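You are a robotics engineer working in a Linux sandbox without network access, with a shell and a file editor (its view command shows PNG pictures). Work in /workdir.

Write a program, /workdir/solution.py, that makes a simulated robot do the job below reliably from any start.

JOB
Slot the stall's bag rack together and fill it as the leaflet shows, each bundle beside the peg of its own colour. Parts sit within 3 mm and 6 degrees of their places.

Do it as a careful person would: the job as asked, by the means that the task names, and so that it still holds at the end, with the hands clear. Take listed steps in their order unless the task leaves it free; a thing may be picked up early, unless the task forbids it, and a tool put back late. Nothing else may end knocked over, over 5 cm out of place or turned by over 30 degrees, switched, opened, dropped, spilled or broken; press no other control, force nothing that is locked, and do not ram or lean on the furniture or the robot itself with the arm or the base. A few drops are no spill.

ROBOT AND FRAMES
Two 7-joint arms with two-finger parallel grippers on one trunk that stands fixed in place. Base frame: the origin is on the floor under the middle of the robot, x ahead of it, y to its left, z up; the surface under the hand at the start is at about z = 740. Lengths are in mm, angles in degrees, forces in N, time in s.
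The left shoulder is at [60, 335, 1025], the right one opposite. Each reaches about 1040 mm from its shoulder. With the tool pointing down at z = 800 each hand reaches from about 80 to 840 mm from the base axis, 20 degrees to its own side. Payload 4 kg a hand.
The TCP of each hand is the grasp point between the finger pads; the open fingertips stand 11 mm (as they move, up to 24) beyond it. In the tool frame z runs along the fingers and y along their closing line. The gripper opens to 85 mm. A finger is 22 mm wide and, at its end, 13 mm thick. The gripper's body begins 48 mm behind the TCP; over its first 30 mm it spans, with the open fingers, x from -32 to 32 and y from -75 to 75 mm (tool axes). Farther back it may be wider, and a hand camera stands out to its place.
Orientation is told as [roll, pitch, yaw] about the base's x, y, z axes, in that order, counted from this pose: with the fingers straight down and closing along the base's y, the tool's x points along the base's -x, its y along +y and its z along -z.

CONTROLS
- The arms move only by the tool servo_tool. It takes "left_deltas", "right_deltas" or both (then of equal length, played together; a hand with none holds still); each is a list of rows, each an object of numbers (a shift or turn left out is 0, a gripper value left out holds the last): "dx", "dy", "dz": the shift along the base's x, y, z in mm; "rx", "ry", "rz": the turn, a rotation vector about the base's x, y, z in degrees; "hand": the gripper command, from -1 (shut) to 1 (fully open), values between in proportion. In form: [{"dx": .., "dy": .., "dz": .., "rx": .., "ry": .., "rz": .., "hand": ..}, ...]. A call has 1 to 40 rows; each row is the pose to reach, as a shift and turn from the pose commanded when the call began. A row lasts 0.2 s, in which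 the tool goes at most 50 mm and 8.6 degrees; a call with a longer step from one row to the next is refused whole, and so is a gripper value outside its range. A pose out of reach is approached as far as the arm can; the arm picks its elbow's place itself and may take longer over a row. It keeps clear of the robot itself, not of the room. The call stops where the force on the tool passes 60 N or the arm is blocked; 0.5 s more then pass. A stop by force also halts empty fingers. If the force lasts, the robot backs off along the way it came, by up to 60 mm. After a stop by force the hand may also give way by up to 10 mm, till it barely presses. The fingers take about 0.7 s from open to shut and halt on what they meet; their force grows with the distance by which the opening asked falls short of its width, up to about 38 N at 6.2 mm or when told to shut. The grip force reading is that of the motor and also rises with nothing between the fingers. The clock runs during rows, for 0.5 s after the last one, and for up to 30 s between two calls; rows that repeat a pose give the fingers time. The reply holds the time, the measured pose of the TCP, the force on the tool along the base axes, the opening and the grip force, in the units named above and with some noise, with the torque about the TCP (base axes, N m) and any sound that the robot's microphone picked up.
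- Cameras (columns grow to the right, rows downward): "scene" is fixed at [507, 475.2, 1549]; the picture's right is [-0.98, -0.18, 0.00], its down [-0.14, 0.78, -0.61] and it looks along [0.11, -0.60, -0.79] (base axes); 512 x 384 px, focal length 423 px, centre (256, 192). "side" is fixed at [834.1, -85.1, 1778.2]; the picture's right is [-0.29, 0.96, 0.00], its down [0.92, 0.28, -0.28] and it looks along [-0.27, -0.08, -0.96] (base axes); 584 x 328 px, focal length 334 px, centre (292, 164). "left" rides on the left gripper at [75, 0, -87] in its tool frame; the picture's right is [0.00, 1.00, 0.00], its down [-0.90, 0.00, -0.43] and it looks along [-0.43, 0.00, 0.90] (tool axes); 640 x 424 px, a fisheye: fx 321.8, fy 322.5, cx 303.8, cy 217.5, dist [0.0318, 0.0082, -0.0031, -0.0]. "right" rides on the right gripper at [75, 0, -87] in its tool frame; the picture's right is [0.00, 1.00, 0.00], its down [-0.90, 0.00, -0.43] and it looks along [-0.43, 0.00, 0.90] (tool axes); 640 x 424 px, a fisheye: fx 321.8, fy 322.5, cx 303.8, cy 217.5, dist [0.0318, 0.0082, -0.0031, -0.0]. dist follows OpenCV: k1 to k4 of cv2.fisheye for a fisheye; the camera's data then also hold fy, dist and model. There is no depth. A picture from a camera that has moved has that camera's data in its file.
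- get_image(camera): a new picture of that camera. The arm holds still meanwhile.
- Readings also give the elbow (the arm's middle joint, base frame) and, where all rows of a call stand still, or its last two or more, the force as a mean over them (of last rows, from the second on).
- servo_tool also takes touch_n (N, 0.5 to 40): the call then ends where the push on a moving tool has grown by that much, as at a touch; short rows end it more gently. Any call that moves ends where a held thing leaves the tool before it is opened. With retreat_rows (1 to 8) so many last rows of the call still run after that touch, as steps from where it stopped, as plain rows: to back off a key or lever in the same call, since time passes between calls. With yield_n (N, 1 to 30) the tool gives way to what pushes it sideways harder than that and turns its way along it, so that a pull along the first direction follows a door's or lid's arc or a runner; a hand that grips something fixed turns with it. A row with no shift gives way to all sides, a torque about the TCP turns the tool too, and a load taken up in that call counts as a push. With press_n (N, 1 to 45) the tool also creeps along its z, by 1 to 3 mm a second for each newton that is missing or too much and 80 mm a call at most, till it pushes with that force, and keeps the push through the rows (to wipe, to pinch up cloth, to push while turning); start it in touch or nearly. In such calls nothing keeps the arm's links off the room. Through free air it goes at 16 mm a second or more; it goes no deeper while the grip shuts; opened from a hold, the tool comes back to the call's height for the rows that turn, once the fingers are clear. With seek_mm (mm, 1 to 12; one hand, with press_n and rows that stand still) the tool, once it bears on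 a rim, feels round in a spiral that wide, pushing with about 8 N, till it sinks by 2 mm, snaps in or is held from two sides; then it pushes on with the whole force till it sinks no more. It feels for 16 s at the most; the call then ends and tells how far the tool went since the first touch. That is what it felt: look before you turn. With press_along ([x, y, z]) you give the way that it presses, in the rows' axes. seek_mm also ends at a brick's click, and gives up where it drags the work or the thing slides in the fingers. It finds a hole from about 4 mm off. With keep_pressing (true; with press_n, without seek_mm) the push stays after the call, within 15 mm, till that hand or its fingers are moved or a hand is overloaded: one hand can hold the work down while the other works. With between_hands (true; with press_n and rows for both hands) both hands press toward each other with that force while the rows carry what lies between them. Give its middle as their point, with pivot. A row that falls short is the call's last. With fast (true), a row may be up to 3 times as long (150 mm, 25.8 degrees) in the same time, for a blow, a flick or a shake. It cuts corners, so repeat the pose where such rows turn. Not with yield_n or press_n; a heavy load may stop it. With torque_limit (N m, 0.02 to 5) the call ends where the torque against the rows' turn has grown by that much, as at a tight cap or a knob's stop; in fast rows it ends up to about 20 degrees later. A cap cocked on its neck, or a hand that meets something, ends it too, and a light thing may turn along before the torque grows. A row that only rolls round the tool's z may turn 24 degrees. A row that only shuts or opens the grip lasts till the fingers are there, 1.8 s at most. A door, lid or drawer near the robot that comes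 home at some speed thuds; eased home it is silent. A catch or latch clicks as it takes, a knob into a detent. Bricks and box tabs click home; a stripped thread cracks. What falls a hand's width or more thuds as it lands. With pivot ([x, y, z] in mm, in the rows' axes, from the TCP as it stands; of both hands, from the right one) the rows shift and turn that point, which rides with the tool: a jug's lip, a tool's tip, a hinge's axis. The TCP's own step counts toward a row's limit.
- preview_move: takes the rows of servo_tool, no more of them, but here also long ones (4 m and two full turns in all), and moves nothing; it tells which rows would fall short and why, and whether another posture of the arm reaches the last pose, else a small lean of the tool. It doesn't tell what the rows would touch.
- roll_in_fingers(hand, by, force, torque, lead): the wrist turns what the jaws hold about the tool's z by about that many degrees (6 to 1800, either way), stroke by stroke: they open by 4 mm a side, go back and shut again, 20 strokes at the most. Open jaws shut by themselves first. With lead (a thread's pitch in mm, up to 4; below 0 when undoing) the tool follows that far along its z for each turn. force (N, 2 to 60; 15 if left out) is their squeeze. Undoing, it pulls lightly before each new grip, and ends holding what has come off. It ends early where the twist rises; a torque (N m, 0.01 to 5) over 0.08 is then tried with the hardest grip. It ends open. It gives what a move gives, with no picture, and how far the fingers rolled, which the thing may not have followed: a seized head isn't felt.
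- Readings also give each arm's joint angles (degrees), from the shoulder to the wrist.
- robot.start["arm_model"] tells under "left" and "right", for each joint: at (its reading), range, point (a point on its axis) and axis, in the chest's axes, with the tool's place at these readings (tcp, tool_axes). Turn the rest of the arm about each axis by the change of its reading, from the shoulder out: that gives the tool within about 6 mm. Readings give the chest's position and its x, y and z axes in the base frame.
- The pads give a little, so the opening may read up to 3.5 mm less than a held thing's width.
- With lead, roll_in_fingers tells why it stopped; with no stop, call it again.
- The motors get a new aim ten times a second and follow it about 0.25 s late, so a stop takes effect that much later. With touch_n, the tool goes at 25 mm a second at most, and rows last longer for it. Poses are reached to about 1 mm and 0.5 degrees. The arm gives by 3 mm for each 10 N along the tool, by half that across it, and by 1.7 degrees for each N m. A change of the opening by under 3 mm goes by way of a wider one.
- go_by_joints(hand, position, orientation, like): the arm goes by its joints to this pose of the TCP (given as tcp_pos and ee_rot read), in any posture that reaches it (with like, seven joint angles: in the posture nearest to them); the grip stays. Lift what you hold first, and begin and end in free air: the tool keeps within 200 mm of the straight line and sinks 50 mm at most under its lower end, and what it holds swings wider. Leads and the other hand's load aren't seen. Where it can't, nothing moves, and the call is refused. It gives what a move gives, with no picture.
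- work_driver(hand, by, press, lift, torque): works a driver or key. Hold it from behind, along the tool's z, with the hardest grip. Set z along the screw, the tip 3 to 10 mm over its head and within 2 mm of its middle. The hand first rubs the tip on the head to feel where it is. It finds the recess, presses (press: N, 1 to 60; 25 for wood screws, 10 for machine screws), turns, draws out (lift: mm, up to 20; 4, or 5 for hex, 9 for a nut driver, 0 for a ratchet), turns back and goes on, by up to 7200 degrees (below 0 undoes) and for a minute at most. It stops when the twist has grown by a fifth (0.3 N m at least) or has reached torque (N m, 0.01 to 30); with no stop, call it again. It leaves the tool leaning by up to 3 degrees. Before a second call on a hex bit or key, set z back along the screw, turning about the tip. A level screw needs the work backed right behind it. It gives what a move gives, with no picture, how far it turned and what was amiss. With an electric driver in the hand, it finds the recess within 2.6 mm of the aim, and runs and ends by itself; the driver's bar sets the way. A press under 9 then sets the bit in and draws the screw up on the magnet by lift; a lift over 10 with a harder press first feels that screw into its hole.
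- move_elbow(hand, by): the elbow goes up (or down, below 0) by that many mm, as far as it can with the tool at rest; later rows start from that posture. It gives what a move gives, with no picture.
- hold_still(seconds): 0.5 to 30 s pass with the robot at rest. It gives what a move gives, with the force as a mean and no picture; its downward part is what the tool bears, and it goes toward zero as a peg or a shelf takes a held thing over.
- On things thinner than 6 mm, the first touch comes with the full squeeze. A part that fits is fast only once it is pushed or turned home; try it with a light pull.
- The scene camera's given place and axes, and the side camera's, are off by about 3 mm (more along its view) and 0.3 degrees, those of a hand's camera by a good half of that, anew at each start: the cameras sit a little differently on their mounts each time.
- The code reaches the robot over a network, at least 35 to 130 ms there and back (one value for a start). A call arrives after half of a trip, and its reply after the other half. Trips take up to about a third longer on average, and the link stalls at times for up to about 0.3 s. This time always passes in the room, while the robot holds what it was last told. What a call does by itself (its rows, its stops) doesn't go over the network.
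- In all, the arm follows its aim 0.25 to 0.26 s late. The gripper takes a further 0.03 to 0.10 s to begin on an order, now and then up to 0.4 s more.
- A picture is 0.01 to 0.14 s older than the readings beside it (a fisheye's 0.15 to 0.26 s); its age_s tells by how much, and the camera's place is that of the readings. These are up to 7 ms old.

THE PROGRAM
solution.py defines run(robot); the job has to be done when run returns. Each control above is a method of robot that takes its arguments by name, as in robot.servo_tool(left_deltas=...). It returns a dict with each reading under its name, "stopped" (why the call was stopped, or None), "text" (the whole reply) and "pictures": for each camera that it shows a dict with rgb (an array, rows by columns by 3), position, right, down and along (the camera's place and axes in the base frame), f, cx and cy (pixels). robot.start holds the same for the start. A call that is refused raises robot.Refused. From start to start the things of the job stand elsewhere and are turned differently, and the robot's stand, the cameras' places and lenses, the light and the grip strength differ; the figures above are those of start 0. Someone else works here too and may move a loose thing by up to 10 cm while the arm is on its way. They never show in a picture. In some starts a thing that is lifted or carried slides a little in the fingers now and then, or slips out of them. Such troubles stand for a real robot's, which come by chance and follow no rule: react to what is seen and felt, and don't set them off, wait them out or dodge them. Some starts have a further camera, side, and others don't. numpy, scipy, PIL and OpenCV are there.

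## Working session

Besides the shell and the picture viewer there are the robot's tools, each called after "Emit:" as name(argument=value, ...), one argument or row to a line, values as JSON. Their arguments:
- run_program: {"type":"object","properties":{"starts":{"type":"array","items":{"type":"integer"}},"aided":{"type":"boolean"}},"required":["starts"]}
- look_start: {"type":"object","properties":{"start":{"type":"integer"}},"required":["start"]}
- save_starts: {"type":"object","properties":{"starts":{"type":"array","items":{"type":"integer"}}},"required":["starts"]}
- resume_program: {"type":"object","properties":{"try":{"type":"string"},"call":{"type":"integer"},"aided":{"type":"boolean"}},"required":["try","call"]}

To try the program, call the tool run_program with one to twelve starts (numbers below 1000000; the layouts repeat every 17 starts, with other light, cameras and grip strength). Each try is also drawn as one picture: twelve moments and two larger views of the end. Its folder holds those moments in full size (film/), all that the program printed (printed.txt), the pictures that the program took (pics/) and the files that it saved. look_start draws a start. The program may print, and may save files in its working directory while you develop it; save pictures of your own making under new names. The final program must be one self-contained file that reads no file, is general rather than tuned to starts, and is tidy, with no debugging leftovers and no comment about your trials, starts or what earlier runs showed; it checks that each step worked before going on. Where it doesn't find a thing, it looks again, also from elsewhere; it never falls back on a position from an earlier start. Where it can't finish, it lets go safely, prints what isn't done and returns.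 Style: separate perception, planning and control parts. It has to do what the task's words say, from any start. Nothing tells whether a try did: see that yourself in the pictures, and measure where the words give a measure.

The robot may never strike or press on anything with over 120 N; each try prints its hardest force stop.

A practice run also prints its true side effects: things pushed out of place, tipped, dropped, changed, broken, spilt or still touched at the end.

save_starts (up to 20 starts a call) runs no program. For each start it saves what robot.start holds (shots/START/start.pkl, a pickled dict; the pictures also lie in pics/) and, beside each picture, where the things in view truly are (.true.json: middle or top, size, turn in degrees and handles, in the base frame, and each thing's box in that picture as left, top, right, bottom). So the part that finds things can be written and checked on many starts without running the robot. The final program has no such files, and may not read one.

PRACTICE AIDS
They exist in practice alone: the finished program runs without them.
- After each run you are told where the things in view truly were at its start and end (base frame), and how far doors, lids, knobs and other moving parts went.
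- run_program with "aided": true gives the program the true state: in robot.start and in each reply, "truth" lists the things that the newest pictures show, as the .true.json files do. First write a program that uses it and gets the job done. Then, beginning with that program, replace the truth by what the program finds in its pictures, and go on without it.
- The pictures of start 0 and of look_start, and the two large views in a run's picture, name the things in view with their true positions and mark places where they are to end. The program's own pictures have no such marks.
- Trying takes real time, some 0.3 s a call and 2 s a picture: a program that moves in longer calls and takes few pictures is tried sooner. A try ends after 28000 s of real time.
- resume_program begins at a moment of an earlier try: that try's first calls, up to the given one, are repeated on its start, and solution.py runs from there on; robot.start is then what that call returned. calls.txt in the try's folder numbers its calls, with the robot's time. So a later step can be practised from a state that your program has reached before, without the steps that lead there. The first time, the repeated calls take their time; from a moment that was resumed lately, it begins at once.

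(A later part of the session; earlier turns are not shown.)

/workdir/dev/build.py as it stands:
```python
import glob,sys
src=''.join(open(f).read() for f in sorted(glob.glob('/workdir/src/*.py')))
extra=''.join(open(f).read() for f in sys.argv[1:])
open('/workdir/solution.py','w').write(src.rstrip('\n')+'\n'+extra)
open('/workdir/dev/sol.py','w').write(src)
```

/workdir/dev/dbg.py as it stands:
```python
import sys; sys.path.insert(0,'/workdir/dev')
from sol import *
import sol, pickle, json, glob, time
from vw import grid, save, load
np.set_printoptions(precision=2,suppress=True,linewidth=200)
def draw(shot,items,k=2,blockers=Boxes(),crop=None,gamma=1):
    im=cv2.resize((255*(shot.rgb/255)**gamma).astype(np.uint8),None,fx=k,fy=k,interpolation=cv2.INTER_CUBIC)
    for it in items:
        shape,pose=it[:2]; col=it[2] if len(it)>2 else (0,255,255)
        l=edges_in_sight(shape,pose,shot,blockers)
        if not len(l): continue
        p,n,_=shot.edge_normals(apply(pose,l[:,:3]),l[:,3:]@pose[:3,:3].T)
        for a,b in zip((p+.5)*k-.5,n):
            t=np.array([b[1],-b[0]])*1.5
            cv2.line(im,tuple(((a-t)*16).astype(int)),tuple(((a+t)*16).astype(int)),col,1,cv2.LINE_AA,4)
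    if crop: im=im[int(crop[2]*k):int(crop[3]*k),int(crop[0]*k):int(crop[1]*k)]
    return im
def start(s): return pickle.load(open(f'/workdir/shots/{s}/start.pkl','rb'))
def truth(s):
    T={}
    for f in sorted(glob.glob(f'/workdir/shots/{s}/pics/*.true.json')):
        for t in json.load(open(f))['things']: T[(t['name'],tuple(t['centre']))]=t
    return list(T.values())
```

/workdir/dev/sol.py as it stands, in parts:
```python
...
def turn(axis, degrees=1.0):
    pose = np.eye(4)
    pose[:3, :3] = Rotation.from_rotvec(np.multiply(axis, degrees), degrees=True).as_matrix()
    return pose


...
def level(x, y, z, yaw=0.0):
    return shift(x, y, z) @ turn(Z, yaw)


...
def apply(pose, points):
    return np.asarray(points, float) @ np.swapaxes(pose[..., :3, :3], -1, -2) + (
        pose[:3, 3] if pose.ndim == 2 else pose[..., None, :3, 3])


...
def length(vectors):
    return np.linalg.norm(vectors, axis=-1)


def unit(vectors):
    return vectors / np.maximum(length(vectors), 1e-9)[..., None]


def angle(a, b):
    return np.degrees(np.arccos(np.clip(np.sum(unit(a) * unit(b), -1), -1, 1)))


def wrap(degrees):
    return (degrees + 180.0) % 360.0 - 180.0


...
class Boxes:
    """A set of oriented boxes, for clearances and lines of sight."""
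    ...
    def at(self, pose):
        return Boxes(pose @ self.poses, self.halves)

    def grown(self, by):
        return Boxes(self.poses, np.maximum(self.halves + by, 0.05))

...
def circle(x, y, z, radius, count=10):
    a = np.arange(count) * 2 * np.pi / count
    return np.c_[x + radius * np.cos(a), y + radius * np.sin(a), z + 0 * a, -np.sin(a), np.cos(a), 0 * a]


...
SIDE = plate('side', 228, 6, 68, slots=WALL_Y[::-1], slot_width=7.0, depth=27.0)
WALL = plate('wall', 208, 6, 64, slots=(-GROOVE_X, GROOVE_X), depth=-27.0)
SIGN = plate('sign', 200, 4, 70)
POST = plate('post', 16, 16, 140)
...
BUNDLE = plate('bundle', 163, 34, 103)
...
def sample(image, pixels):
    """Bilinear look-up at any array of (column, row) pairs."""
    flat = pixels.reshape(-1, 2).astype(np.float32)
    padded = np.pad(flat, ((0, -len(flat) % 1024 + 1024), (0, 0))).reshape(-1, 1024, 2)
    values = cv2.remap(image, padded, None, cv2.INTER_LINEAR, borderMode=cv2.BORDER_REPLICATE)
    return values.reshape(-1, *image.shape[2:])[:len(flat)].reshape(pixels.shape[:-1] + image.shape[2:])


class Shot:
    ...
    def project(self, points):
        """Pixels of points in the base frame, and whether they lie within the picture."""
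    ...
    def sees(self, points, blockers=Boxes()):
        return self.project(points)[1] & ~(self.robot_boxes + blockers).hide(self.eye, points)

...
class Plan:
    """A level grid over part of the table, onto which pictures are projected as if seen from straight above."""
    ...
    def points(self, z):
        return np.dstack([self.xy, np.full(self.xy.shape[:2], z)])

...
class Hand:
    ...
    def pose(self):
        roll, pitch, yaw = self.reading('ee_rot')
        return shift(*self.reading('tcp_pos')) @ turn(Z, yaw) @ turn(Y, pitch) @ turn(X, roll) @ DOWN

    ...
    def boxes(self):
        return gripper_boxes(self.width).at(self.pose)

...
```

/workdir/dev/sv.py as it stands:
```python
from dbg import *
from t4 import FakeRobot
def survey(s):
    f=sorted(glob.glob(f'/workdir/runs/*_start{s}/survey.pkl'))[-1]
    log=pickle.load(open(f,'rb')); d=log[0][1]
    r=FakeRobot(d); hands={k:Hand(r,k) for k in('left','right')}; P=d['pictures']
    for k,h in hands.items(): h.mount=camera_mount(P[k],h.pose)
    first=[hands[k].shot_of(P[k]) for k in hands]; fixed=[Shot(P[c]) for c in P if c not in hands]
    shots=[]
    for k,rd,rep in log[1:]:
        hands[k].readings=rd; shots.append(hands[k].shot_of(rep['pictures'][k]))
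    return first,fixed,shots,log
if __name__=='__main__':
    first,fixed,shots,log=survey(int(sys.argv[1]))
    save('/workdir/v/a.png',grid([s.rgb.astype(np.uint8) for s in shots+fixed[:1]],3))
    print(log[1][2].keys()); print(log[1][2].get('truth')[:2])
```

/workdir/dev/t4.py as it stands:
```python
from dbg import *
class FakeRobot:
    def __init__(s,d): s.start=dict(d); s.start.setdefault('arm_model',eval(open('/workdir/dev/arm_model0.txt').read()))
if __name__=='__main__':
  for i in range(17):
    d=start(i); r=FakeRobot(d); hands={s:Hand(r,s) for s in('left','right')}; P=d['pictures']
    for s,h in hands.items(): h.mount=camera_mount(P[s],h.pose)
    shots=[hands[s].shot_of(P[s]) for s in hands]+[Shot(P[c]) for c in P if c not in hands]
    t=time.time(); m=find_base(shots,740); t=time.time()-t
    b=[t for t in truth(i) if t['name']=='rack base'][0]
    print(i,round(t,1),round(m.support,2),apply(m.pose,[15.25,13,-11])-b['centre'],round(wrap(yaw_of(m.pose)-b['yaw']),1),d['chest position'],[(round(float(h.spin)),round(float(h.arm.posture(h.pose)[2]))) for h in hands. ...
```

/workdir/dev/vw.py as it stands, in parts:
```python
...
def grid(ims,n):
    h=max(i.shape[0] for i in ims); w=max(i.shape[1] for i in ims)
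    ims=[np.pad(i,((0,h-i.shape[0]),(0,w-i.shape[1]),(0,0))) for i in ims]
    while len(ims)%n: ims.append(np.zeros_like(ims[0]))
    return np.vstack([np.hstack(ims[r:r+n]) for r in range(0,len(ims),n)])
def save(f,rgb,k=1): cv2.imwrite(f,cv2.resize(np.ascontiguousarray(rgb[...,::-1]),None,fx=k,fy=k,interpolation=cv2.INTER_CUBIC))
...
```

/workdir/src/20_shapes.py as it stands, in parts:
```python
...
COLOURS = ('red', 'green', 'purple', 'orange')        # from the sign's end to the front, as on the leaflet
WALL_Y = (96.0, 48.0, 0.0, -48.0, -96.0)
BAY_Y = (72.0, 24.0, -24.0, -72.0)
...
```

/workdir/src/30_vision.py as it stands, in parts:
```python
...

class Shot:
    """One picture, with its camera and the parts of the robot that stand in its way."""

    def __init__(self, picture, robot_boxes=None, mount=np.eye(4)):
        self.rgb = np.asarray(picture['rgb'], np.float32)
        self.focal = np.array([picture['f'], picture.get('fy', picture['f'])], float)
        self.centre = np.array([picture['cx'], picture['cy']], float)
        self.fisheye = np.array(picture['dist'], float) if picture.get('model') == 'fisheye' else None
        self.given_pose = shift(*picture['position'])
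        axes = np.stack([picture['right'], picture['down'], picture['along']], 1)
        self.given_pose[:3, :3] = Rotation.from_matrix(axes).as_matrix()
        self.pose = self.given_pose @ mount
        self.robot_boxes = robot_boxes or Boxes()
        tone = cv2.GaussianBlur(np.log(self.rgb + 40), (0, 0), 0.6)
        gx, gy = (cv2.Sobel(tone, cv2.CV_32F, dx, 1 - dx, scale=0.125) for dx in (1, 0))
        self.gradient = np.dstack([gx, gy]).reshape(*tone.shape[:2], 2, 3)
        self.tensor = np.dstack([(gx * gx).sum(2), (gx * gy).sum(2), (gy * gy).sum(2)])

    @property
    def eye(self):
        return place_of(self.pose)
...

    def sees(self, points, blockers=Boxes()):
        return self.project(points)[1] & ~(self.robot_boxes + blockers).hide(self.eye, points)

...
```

```bash
cd /workdir/dev; cat > o1.py <<'E'
from sv import *
ims=[]
for s in range(17):
    first,fixed,shots,log=survey(s)
    im=shots[6].rgb.astype(np.uint8)[20:370,60:580].copy()
    cv2.putText(im,str(s),(5,25),0,.9,(255,255,0),2); ims.append(im)
save('/workdir/v/a.png',grid(ims[:9],3)); save('/workdir/v/b.png',grid(ims[9:],3))
E
python3 o1.py
```

```text
(no output)
```

View /workdir/v/a.png

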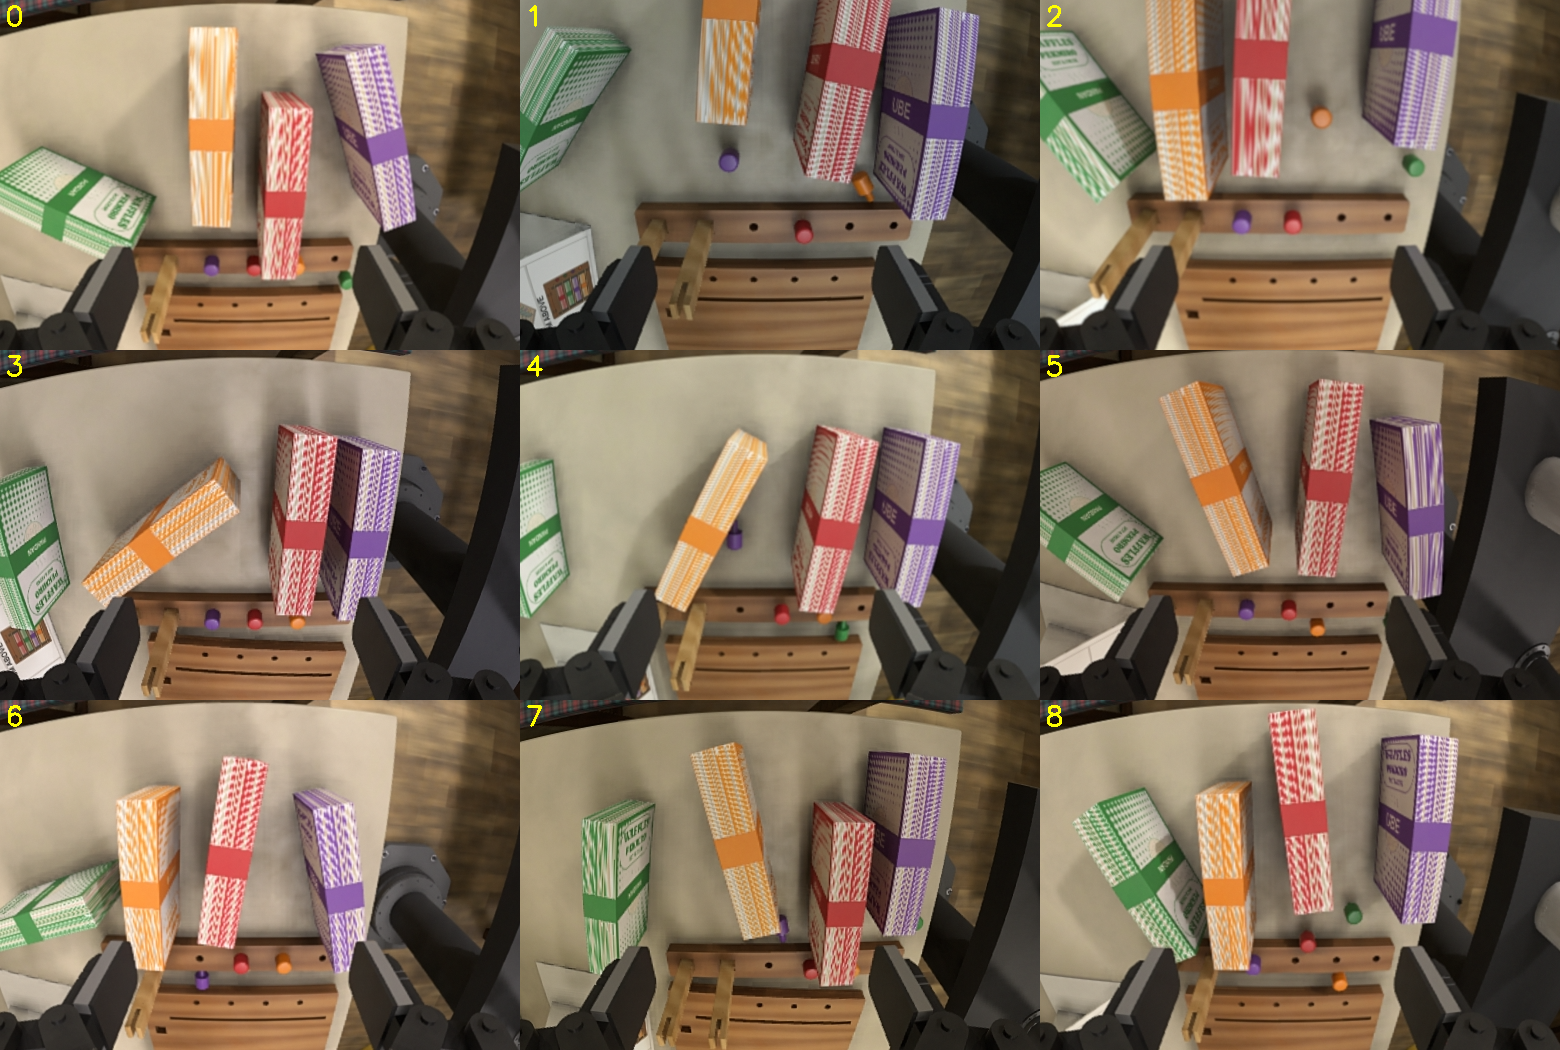

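View /workdir/v/b.png

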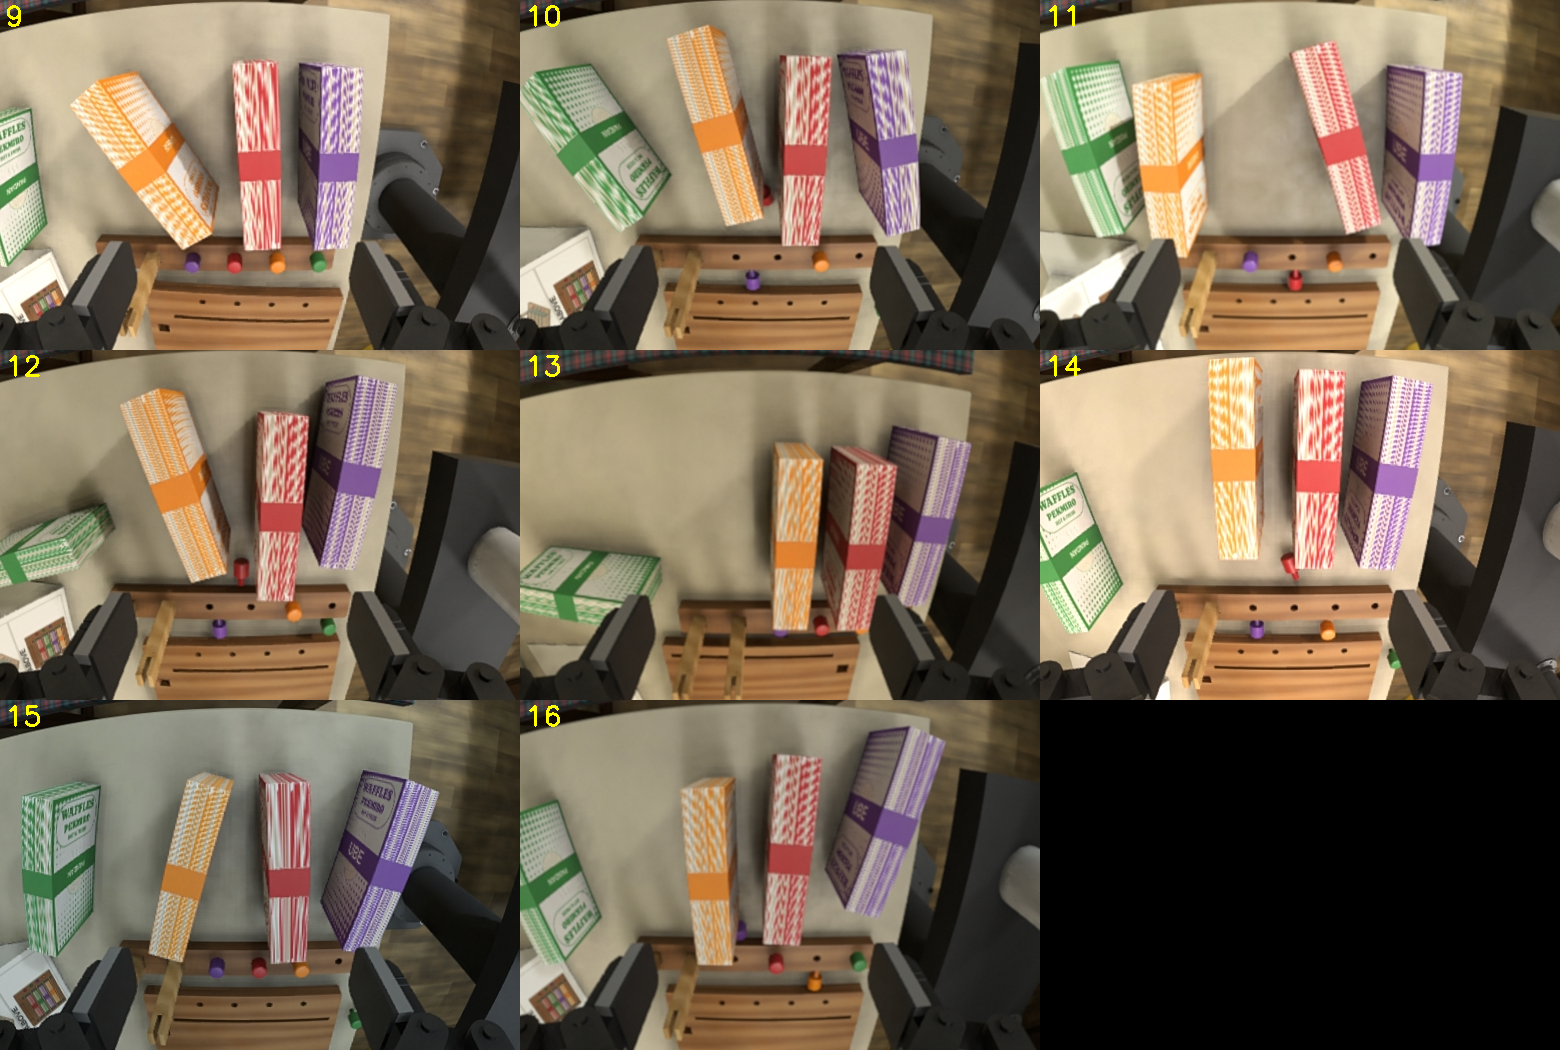

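```bash
cd /workdir/dev; cat > o2.py <<'E'
from sv import *
def T(s): 
    return truth(s)
def pose_of(t): return level(*t['centre'],t['yaw'])
st={}
for s in range(17):
    first,fixed,shots,log=survey(s); tr=T(s)
    shp={'cross wall':WALL,'slotted side':SIDE,'stall sign':SIGN,'sign post':POST}
    blk=Boxes()
    for t in tr:
        if 'bundle' in t['name']: blk=blk+BUNDLE.boxes.at(pose_of(t)).grown(-1)
        if t['name'] in shp: blk=blk+shp[t['name']].boxes.at(pose_of(t)).grown(-.5)
    b=[t for t in tr if t['name']=='rack base'][0]
    for sh in shots+first:
        def col(P):
            P=np.array(P,float); ok=sh.sees(P,blk)
            return sample(sh.rgb,sh.project(P)[0])[ok]
        pl=Plan(b['centre'][0]-150,b['centre'][0]+250,b['centre'][1]-480,b['centre'][1]+420,15)
        c=col(pl.points(740).reshape(-1,3))
        if len(c)<30: continue
        l=np.log(c+8); u=l[:,0]-l[:,1]; v=l[:,2]-l[:,1]
        g=(abs(u)<.2)&(v>-.35)&(v<.05)&(c[:,1]>70)
        tab=np.median(l[g],0)
        def add(n,P):
            c=col(P)
            if len(c): st.setdefault(n,[]).append(np.median(np.log(c+8),0)-tab)
        st.setdefault('table',[]).append(tab)
        for t in tr:
            p=pose_of(t)
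            if 'bundle' in t['name']:
                add(t['name']+' band',apply(p,[(x,y,51.5) for x in(-8,0,8) for y in(-9,0,9)]))
                add(t['name']+' top',apply(p,[(x,y,51.5) for x in(-70,-50,-30,30,50,70) for y in range(-12,13,2)]))
            elif 'peg' in t['name'] and t['tilt']==0: add(t['name'],apply(p,[(x,y,15) for x in(-3,3) for y in(-3,3)]))
            elif t['name']=='rack base': add('base',apply(p,[(x,y,11) for x in range(-60,60,9) for y in range(-60,60,9)]))
            elif t['name'] in shp and t['name']!='sign post':
                h=t['size'][2]/2
                add(t['name']+' top',apply(p,[(x,-0 if t['name']!='stall sign' else 1.8,h) for x in (-72,-24,24,72)]))
                if t['name']!='stall sign': add(t['name']+' face',apply(p,[(x,y,h-12) for x in (-72,-24,24,72) for y in(-3,3)]))
            elif t['name']=='sign post':
                add('post face',apply(p,[(x,y,z) for x,y in((8,0),(-8,0),(0,8),(0,-8)) for z in(0,30)]))
for n,a in sorted(st.items()):
    a=np.array(a); f=np.c_[a[:,0]-a[:,1],a[:,2]-a[:,1],a.max(1)]
    print('%-24s'%n,len(a),'u',np.percentile(f[:,0],[5,50,95]),'v',np.percentile(f[:,1],[5,50,95]),'L',np.percentile(f[:,2],[5,50,95]))
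E
python3 o2.py
cat > o3.py <<'E'
from sv import *
ims=[]
for s in range(17):
    d=start(s); im=d['pictures']['scene']['rgb'].copy(); cv2.putText(im,str(s)+(' side' if 'side' in d['pictures'] else ''),(5,25),0,.9,(255,0,0),2); ims.append(cv2.resize(im,None,fx=.75,fy=.75,interpolation=cv2.INTER_AREA))
save('/workdir/v/a.png',grid(ims,5))
E
python3 o3.py
```

```text
base                     112 u [0.1  0.23 0.27] v [-0.29 -0.23 -0.07] L [-0.2   0.    0.14]
cross wall face          492 u [0.06 0.24 0.34] v [-0.56 -0.39 -0.15] L [-0.76 -0.38  0.12]
cross wall top           477 u [-0.02  0.1   0.15] v [-0.28 -0.18 -0.09] L [0.01 0.23 0.41]
green bag bundle band    103 u [-0.62 -0.59 -0.53] v [-0.41 -0.38 -0.33] L [-0.16 -0.09  0.02]
green bag bundle top     119 u [-0.23 -0.2  -0.16] v [-0.11 -0.07 -0.04] L [0.09 0.17 0.28]
orange bag bundle band   110 u [0.27 0.41 0.45] v [-0.75 -0.64 -0.5 ] L [0.15 0.3  0.4 ]
orange bag bundle top    122 u [0.02 0.13 0.17] v [-0.21 -0.16 -0.11] L [0.16 0.29 0.39]
orange marker peg        126 u [0.22 0.37 0.46] v [-0.75 -0.46 -0.18] L [0.14 0.31 0.45]
post face                275 u [0.09 0.17 0.21] v [-0.36 -0.29 -0.17] L [-0.25 -0.08  0.13]
purple bag bundle band   103 u [0.23 0.27 0.29] v [0.62 0.67 0.7 ] L [0.09 0.18 0.31]
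purple bag bundle top    114 u [0.02 0.07 0.09] v [0.21 0.28 0.32] L [0.21 0.3  0.45]
purple marker peg        84 u [0.13 0.25 0.31] v [0.51 0.66 0.75] L [-0.02  0.17  0.34]
slotted side face        190 u [-0.71 -0.48 -0.27] v [-0.06  0.05  0.11] L [-1.05 -0.69 -0.24]
slotted side top         189 u [-0.7  -0.56 -0.35] v [0.07 0.1  0.17] L [-0.32 -0.07  0.16]
stall sign top           91 u [0.03 0.28 0.43] v [-0.81 -0.52 -0.1 ] L [0.14 0.26 0.39]
table                    216 u [0.02 0.08 0.13] v [-0.22 -0.17 -0.1 ] L [4.95 5.17 5.39]
```

View /workdir/v/a.png

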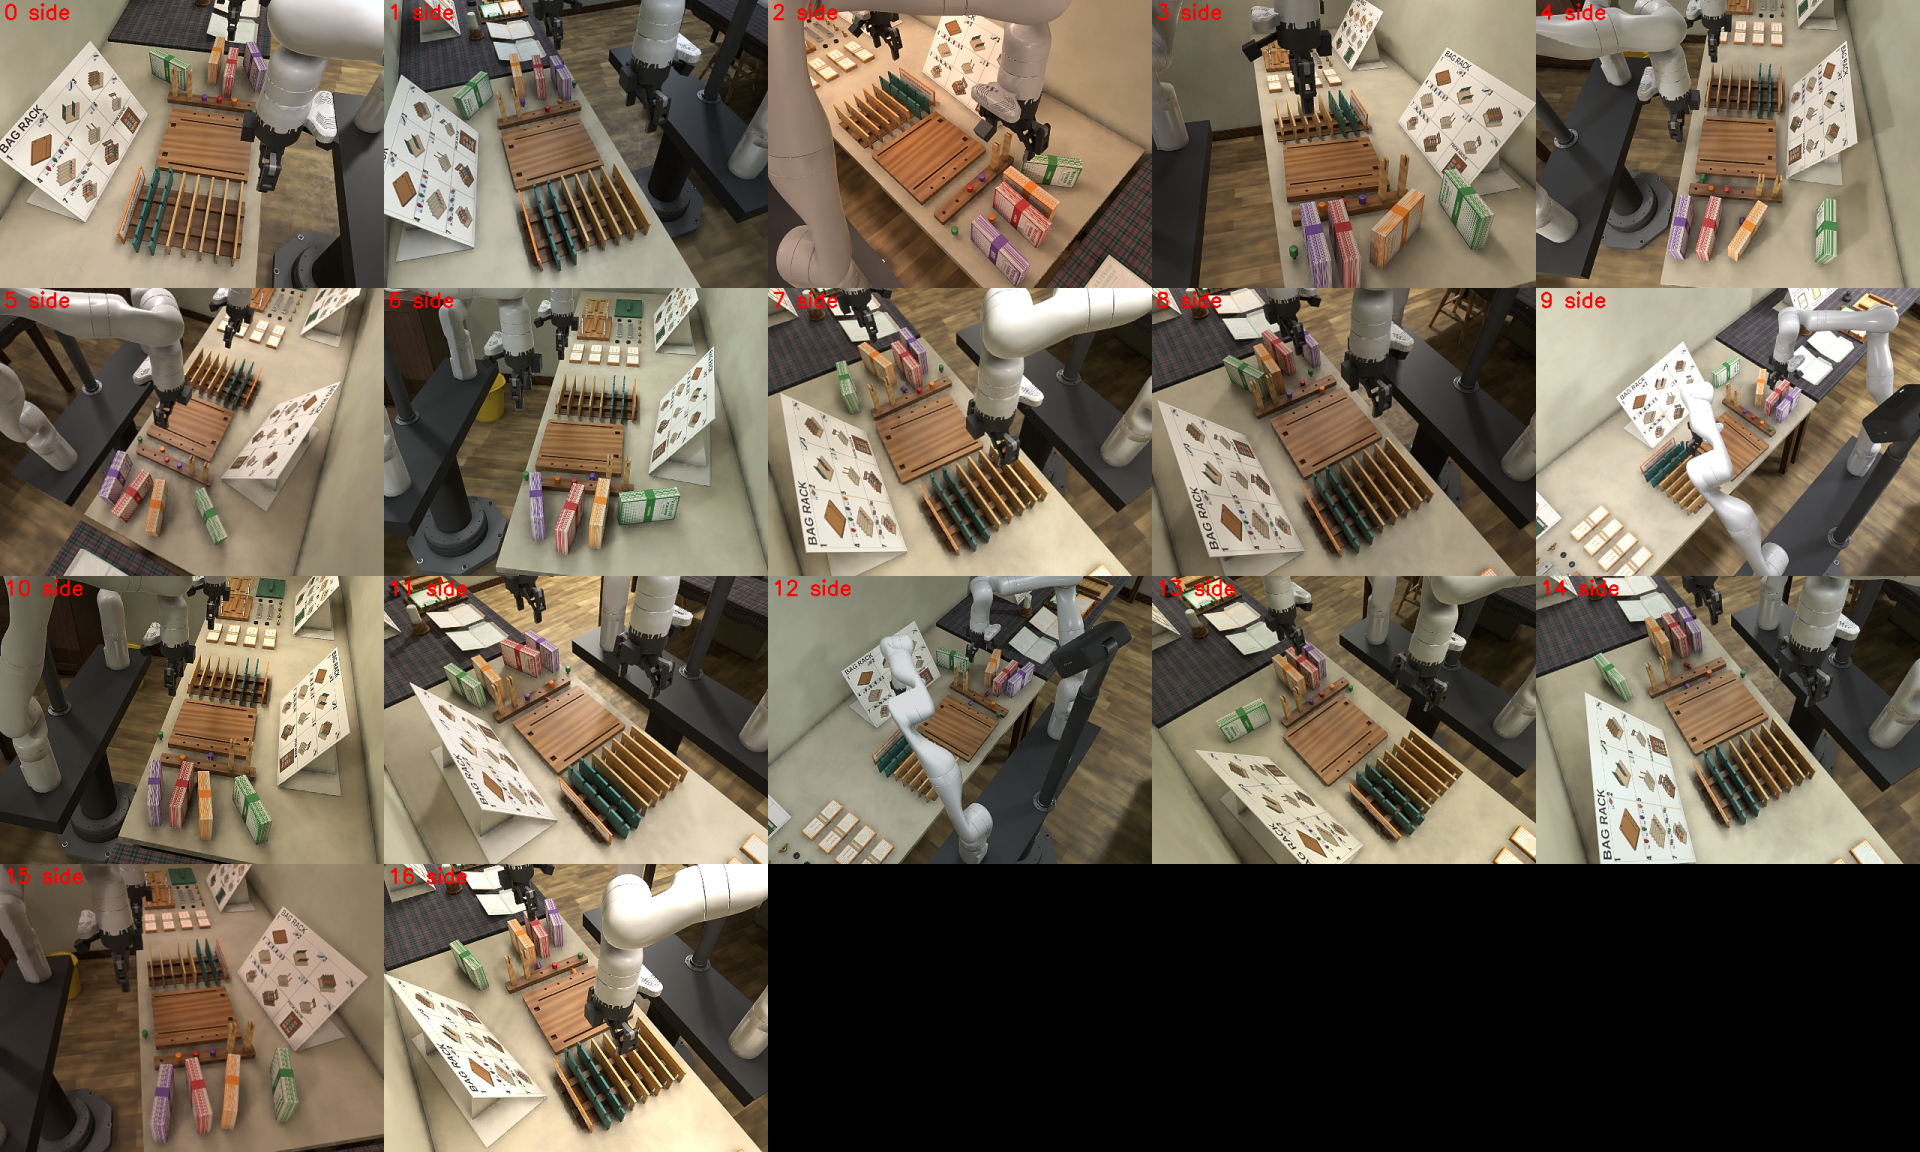

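```bash
cd /workdir/dev; cat > o4.py <<'E'
from sv import *
first,fixed,shots,log=survey(15)
ims=[cv2.resize(s.rgb.astype(np.uint8),None,fx=1.6,fy=1.6,interpolation=cv2.INTER_CUBIC) for s in fixed]
save('/workdir/v/a.png',grid(ims,2))
E
python3 o4.py
```

```text
(no output)
```

View /workdir/v/a.png

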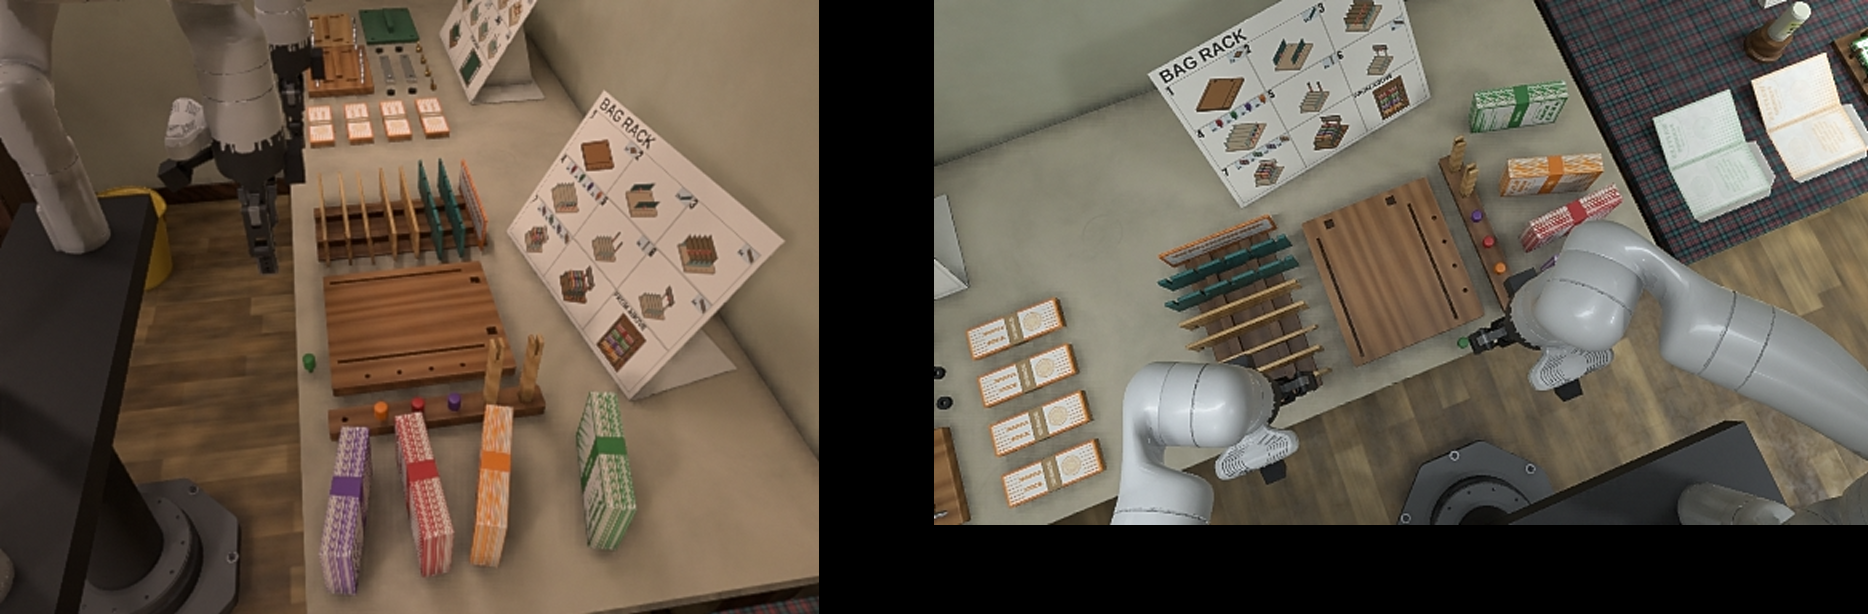

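```bash
cd /workdir/dev; cat > o4.py <<'E'
from sv import *
from scipy.optimize import least_squares
first,fixed,shots,log=survey(15)
A=np.array([(604,91),(783,240),(634,399),(508,233)])/1.6; B=(np.array([(1148,73),(1432,97),(1242,207)])-[934,0])/1.6
def cs(p):
    x,y,z,yaw,lean,w,h=p
    return apply(level(x,y,z,yaw)@turn(Y,lean),[(0,w/2,h),(0,-w/2,h),(0,-w/2,0),(0,w/2,0)])
r=least_squares(lambda p:np.r_[(fixed[0].project(cs(p))[0]-A).ravel(),(fixed[1].project(cs(p)[[0,2,3]])[0]-B).ravel()],[850,0,740,0,30,350,300]); print(r.x,r.fun)
E
python3 o4.py
```

```text
[894.98  20.98 745.02  10.87  28.94 419.65 299.88] [-0.02 -0.25  0.64  0.06 -1.26  0.47  0.3  -0.42  0.42  0.55 -0.84 -0.8   0.02 -0.19]
```

```bash
cd /workdir; python3 - <<'E'
import re
p='src/30_vision.py'; s=open(p).read()
s=s.replace('''        self.tensor = np.dstack([(gx * gx).sum(2), (gx * gy).sum(2), (gy * gy).sum(2)])

''','''        self.tensor = np.dstack([(gx * gx).sum(2), (gx * gy).sum(2), (gy * gy).sum(2)])
        self.tones = tones_of(self.rgb)

''')
s=s.replace('''class Shot:
''','''def tones_of(rgb):
    """Log red over green, log blue over green and log brightness, each counted from the table's."""
    logs = np.log(cv2.GaussianBlur(rgb, (0, 0), 0.7) + 8)
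    tones = np.dstack([logs[..., 0] - logs[..., 1], logs[..., 2] - logs[..., 1], logs.max(2)])
    few, table = tones[::4, ::4].reshape(-1, 3), np.array([0.08, -0.17, 5.15])
    for reach in (0.16, 0.09):
        near = (length(few[:, :2] - table[:2]) < reach) & (abs(few[:, 2] - table[2]) < 0.45)
        if near.mean() > 0.04:
            table = np.median(few[near], 0)
    return (tones - table).astype(np.float32)


def ramp(values, zero, one):
    return np.clip((values - zero) / (one - zero), 0, 1).astype(np.float32)


def paint_in(tones, colour, faint=False):
    """How likely tones are to show a paint; faint also accepts it mixed with white."""
    hue, saturation, spread, darkest = PAINTS[colour]
    off_hue = abs(wrap(np.degrees(np.arctan2(tones[..., 1], tones[..., 0])) - hue))
    saturation = 0.15 if faint else saturation
    return (ramp(off_hue, 1.5 * spread, spread) * ramp(length(tones[..., :2]), 0.75 * saturation, 1.25 * saturation)
            * ramp(tones[..., 2], darkest - 0.15, darkest + 0.15))


class Shot:
''')
s=s.replace('''    def sees(self''','''    def rays(self, pixels):
        """Directions in the base frame of the rays through pixels."""
        flat = (np.asarray(pixels, float) - self.centre) / self.focal
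        radius = length(flat)[..., None]
        if self.fisheye is None:
            theta = np.arctan(radius)
        else:
            angles = np.linspace(0, 1.3, 200)
            theta = np.interp(radius, angles * np.polyval([*self.fisheye[::-1], 1], angles ** 2), angles)
        return np.concatenate([unit(flat) * np.sin(theta), np.cos(theta)], -1) @ self.pose[:3, :3].T

    def covered(self, boxes):
        """A mask of the pixels on which the boxes lie."""
        mask = np.zeros(self.rgb.shape[:2], np.uint8)
        corners = boxes.corners().reshape(-1, 8, 3)
        shares = np.linspace(0, 1, 7)[:, None, None, None]
        ends = [corners[:, [a for a in range(8) for bit in (1, 2, 4) if not a & bit]],
                corners[:, [a | bit for a in range(8) for bit in (1, 2, 4) if not a & bit]]]
        for points in np.moveaxis(ends[0] + shares * (ends[1] - ends[0]), 0, 1).reshape(len(corners), 84, 3):
            points = points[angle(points - self.eye, self.pose[:3, 2]) < 76]
            if len(points) > 2:
                cv2.fillConvexPoly(mask, cv2.convexHull(np.round(self.project(points)[0]).astype(np.int32)), 1)
        return mask > 0

    def sees(self''')
open(p,'w').write(s)
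p='src/20_shapes.py'; s=open(p).read()
s=s.replace('''WALL_Y =''','''# Paints, by hue, least saturation, spread of the hue and least brightness (see tones_of).
PAINTS = {'red': (10, 0.45, 20, -1.3), 'green': (-147, 0.3, 20, -1.4), 'purple': (68, 0.33, 22, -1.2),
          'orange': (-56, 0.58, 16, -0.3), 'teal': (172, 0.22, 20, -1.6), 'wood': (-58, 0.14, 25, -1.0)}
WALL_Y =''',1)
open(p,'w').write(s)
E
python3 dev/build.py; cd dev; cat > o5.py <<'E'
from sv import *
def cls(sh):
    out=np.zeros(sh.rgb.shape,np.float32)+sh.rgb.mean(2,keepdims=True)*.25
    for c,col in dict(red=(255,0,0),green=(0,255,0),purple=(160,60,255),orange=(255,170,0),teal=(0,255,255)).items():
        p=paint_in(sh.tones,c)[...,None]; out=out*(1-p)+p*col
    return out.astype(np.uint8)
if __name__=='__main__':
  ims=[]
  for s,i in ((1,9),(5,4),(16,10),(14,4),(7,9),(15,0)):
    first,fixed,shots,log=survey(s); ims+=[shots[i].rgb.astype(np.uint8),cls(shots[i])]
  save('/workdir/v/a.png',grid(ims,4),.75)
E
python3 o5.py
```

```text
(no output)
```

View /workdir/v/a.png

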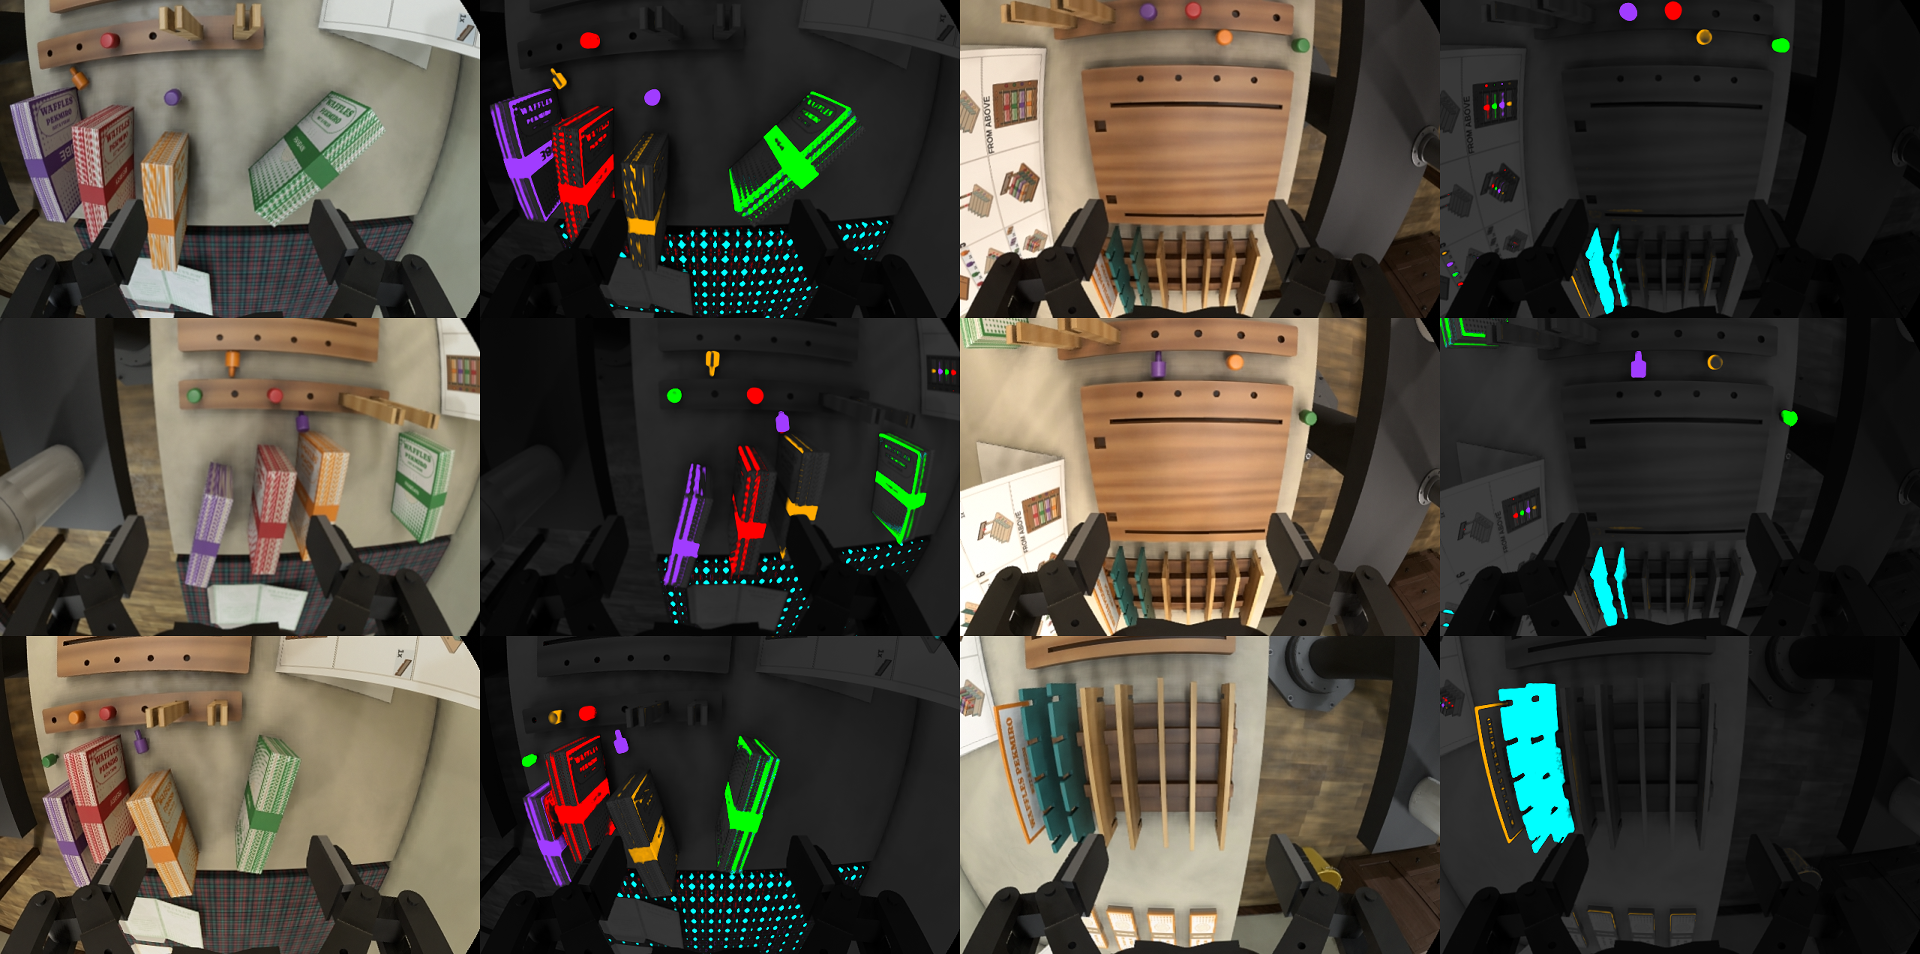

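```bash
cd /workdir/dev; cat > o6.py <<'E'
from sv import *
O=[];W=[];T=[]
for s in range(17):
    first,fixed,shots,log=survey(s); tr=truth(s)
    blk=Boxes()
    for t in tr:
        if 'bundle' in t['name']: blk=blk+BUNDLE.boxes.at(level(*t['centre'],t['yaw'])).grown(3)
    pg=[t for t in tr if t['name']=='orange marker peg'][0]; b=[t for t in tr if t['name']=='rack base'][0]
    c=np.array(pg['centre'])+([0,0,7] if pg['tilt']<10 else 0)
    for i in (4,8,9,10):
        sh=shots[i]
        P=c+np.random.randn(400,3)*4; P=P[length(P-c)<6.5]; P=P[sh.sees(P,blk)]
        if len(P)>50: O.append(sample(sh.tones,sh.project(P)[0]))
        P=np.array(b['centre'])+np.random.uniform(-1,1,(400,3))*[125,110,0]+[0,0,11]; P=P[sh.sees(P,blk)]
        if len(P): W.append(sample(sh.tones,sh.project(P)[0]))
    for i in range(4):
        sh=shots[i]; w=[t for t in tr if t['name']=='cross wall'][2]
        P=np.array(w['centre'])+np.random.uniform(-1,1,(300,3))*[80,90,20]; P=P[sh.sees(P)]
        if len(P): T.append(sample(sh.tones,sh.project(P)[0]))
im=np.zeros((600,1400,3),np.uint8)
for A,col in ((T,(80,200,255)),(W,(80,255,80)),(O,(255,120,0))):
    a=np.vstack(A); sat=length(a[:,:2]); hue=np.degrees(np.arctan2(a[:,1],a[:,0]))
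    for x,y,h in zip(sat,a[:,2],hue):
        cv2.circle(im,(int(x*500),int(250-y*300)),1,col,-1); cv2.circle(im,(int(800+(h+90)*7),int(590-x*400)),1,col,-1)
for k in range(0,15,2): cv2.line(im,(k*50,0),(k*50,600),(90,90,90)); cv2.putText(im,str(k/10),(k*50,15),0,.5,(255,255,255))
for k in range(-10,8,2): cv2.line(im,(0,250-k*30),(750,250-k*30),(90,90,90)); cv2.putText(im,str(k/10),(0,250-k*30),0,.5,(255,255,255))
for k in range(-90,0,10): cv2.line(im,(800+(k+90)*7,0),(800+(k+90)*7,600),(90,90,90)); cv2.putText(im,str(k),(800+(k+90)*7,15),0,.5,(255,255,255))
save('/workdir/v/a.png',im)
E
python3 o6.py
```

```text
(no output)
```

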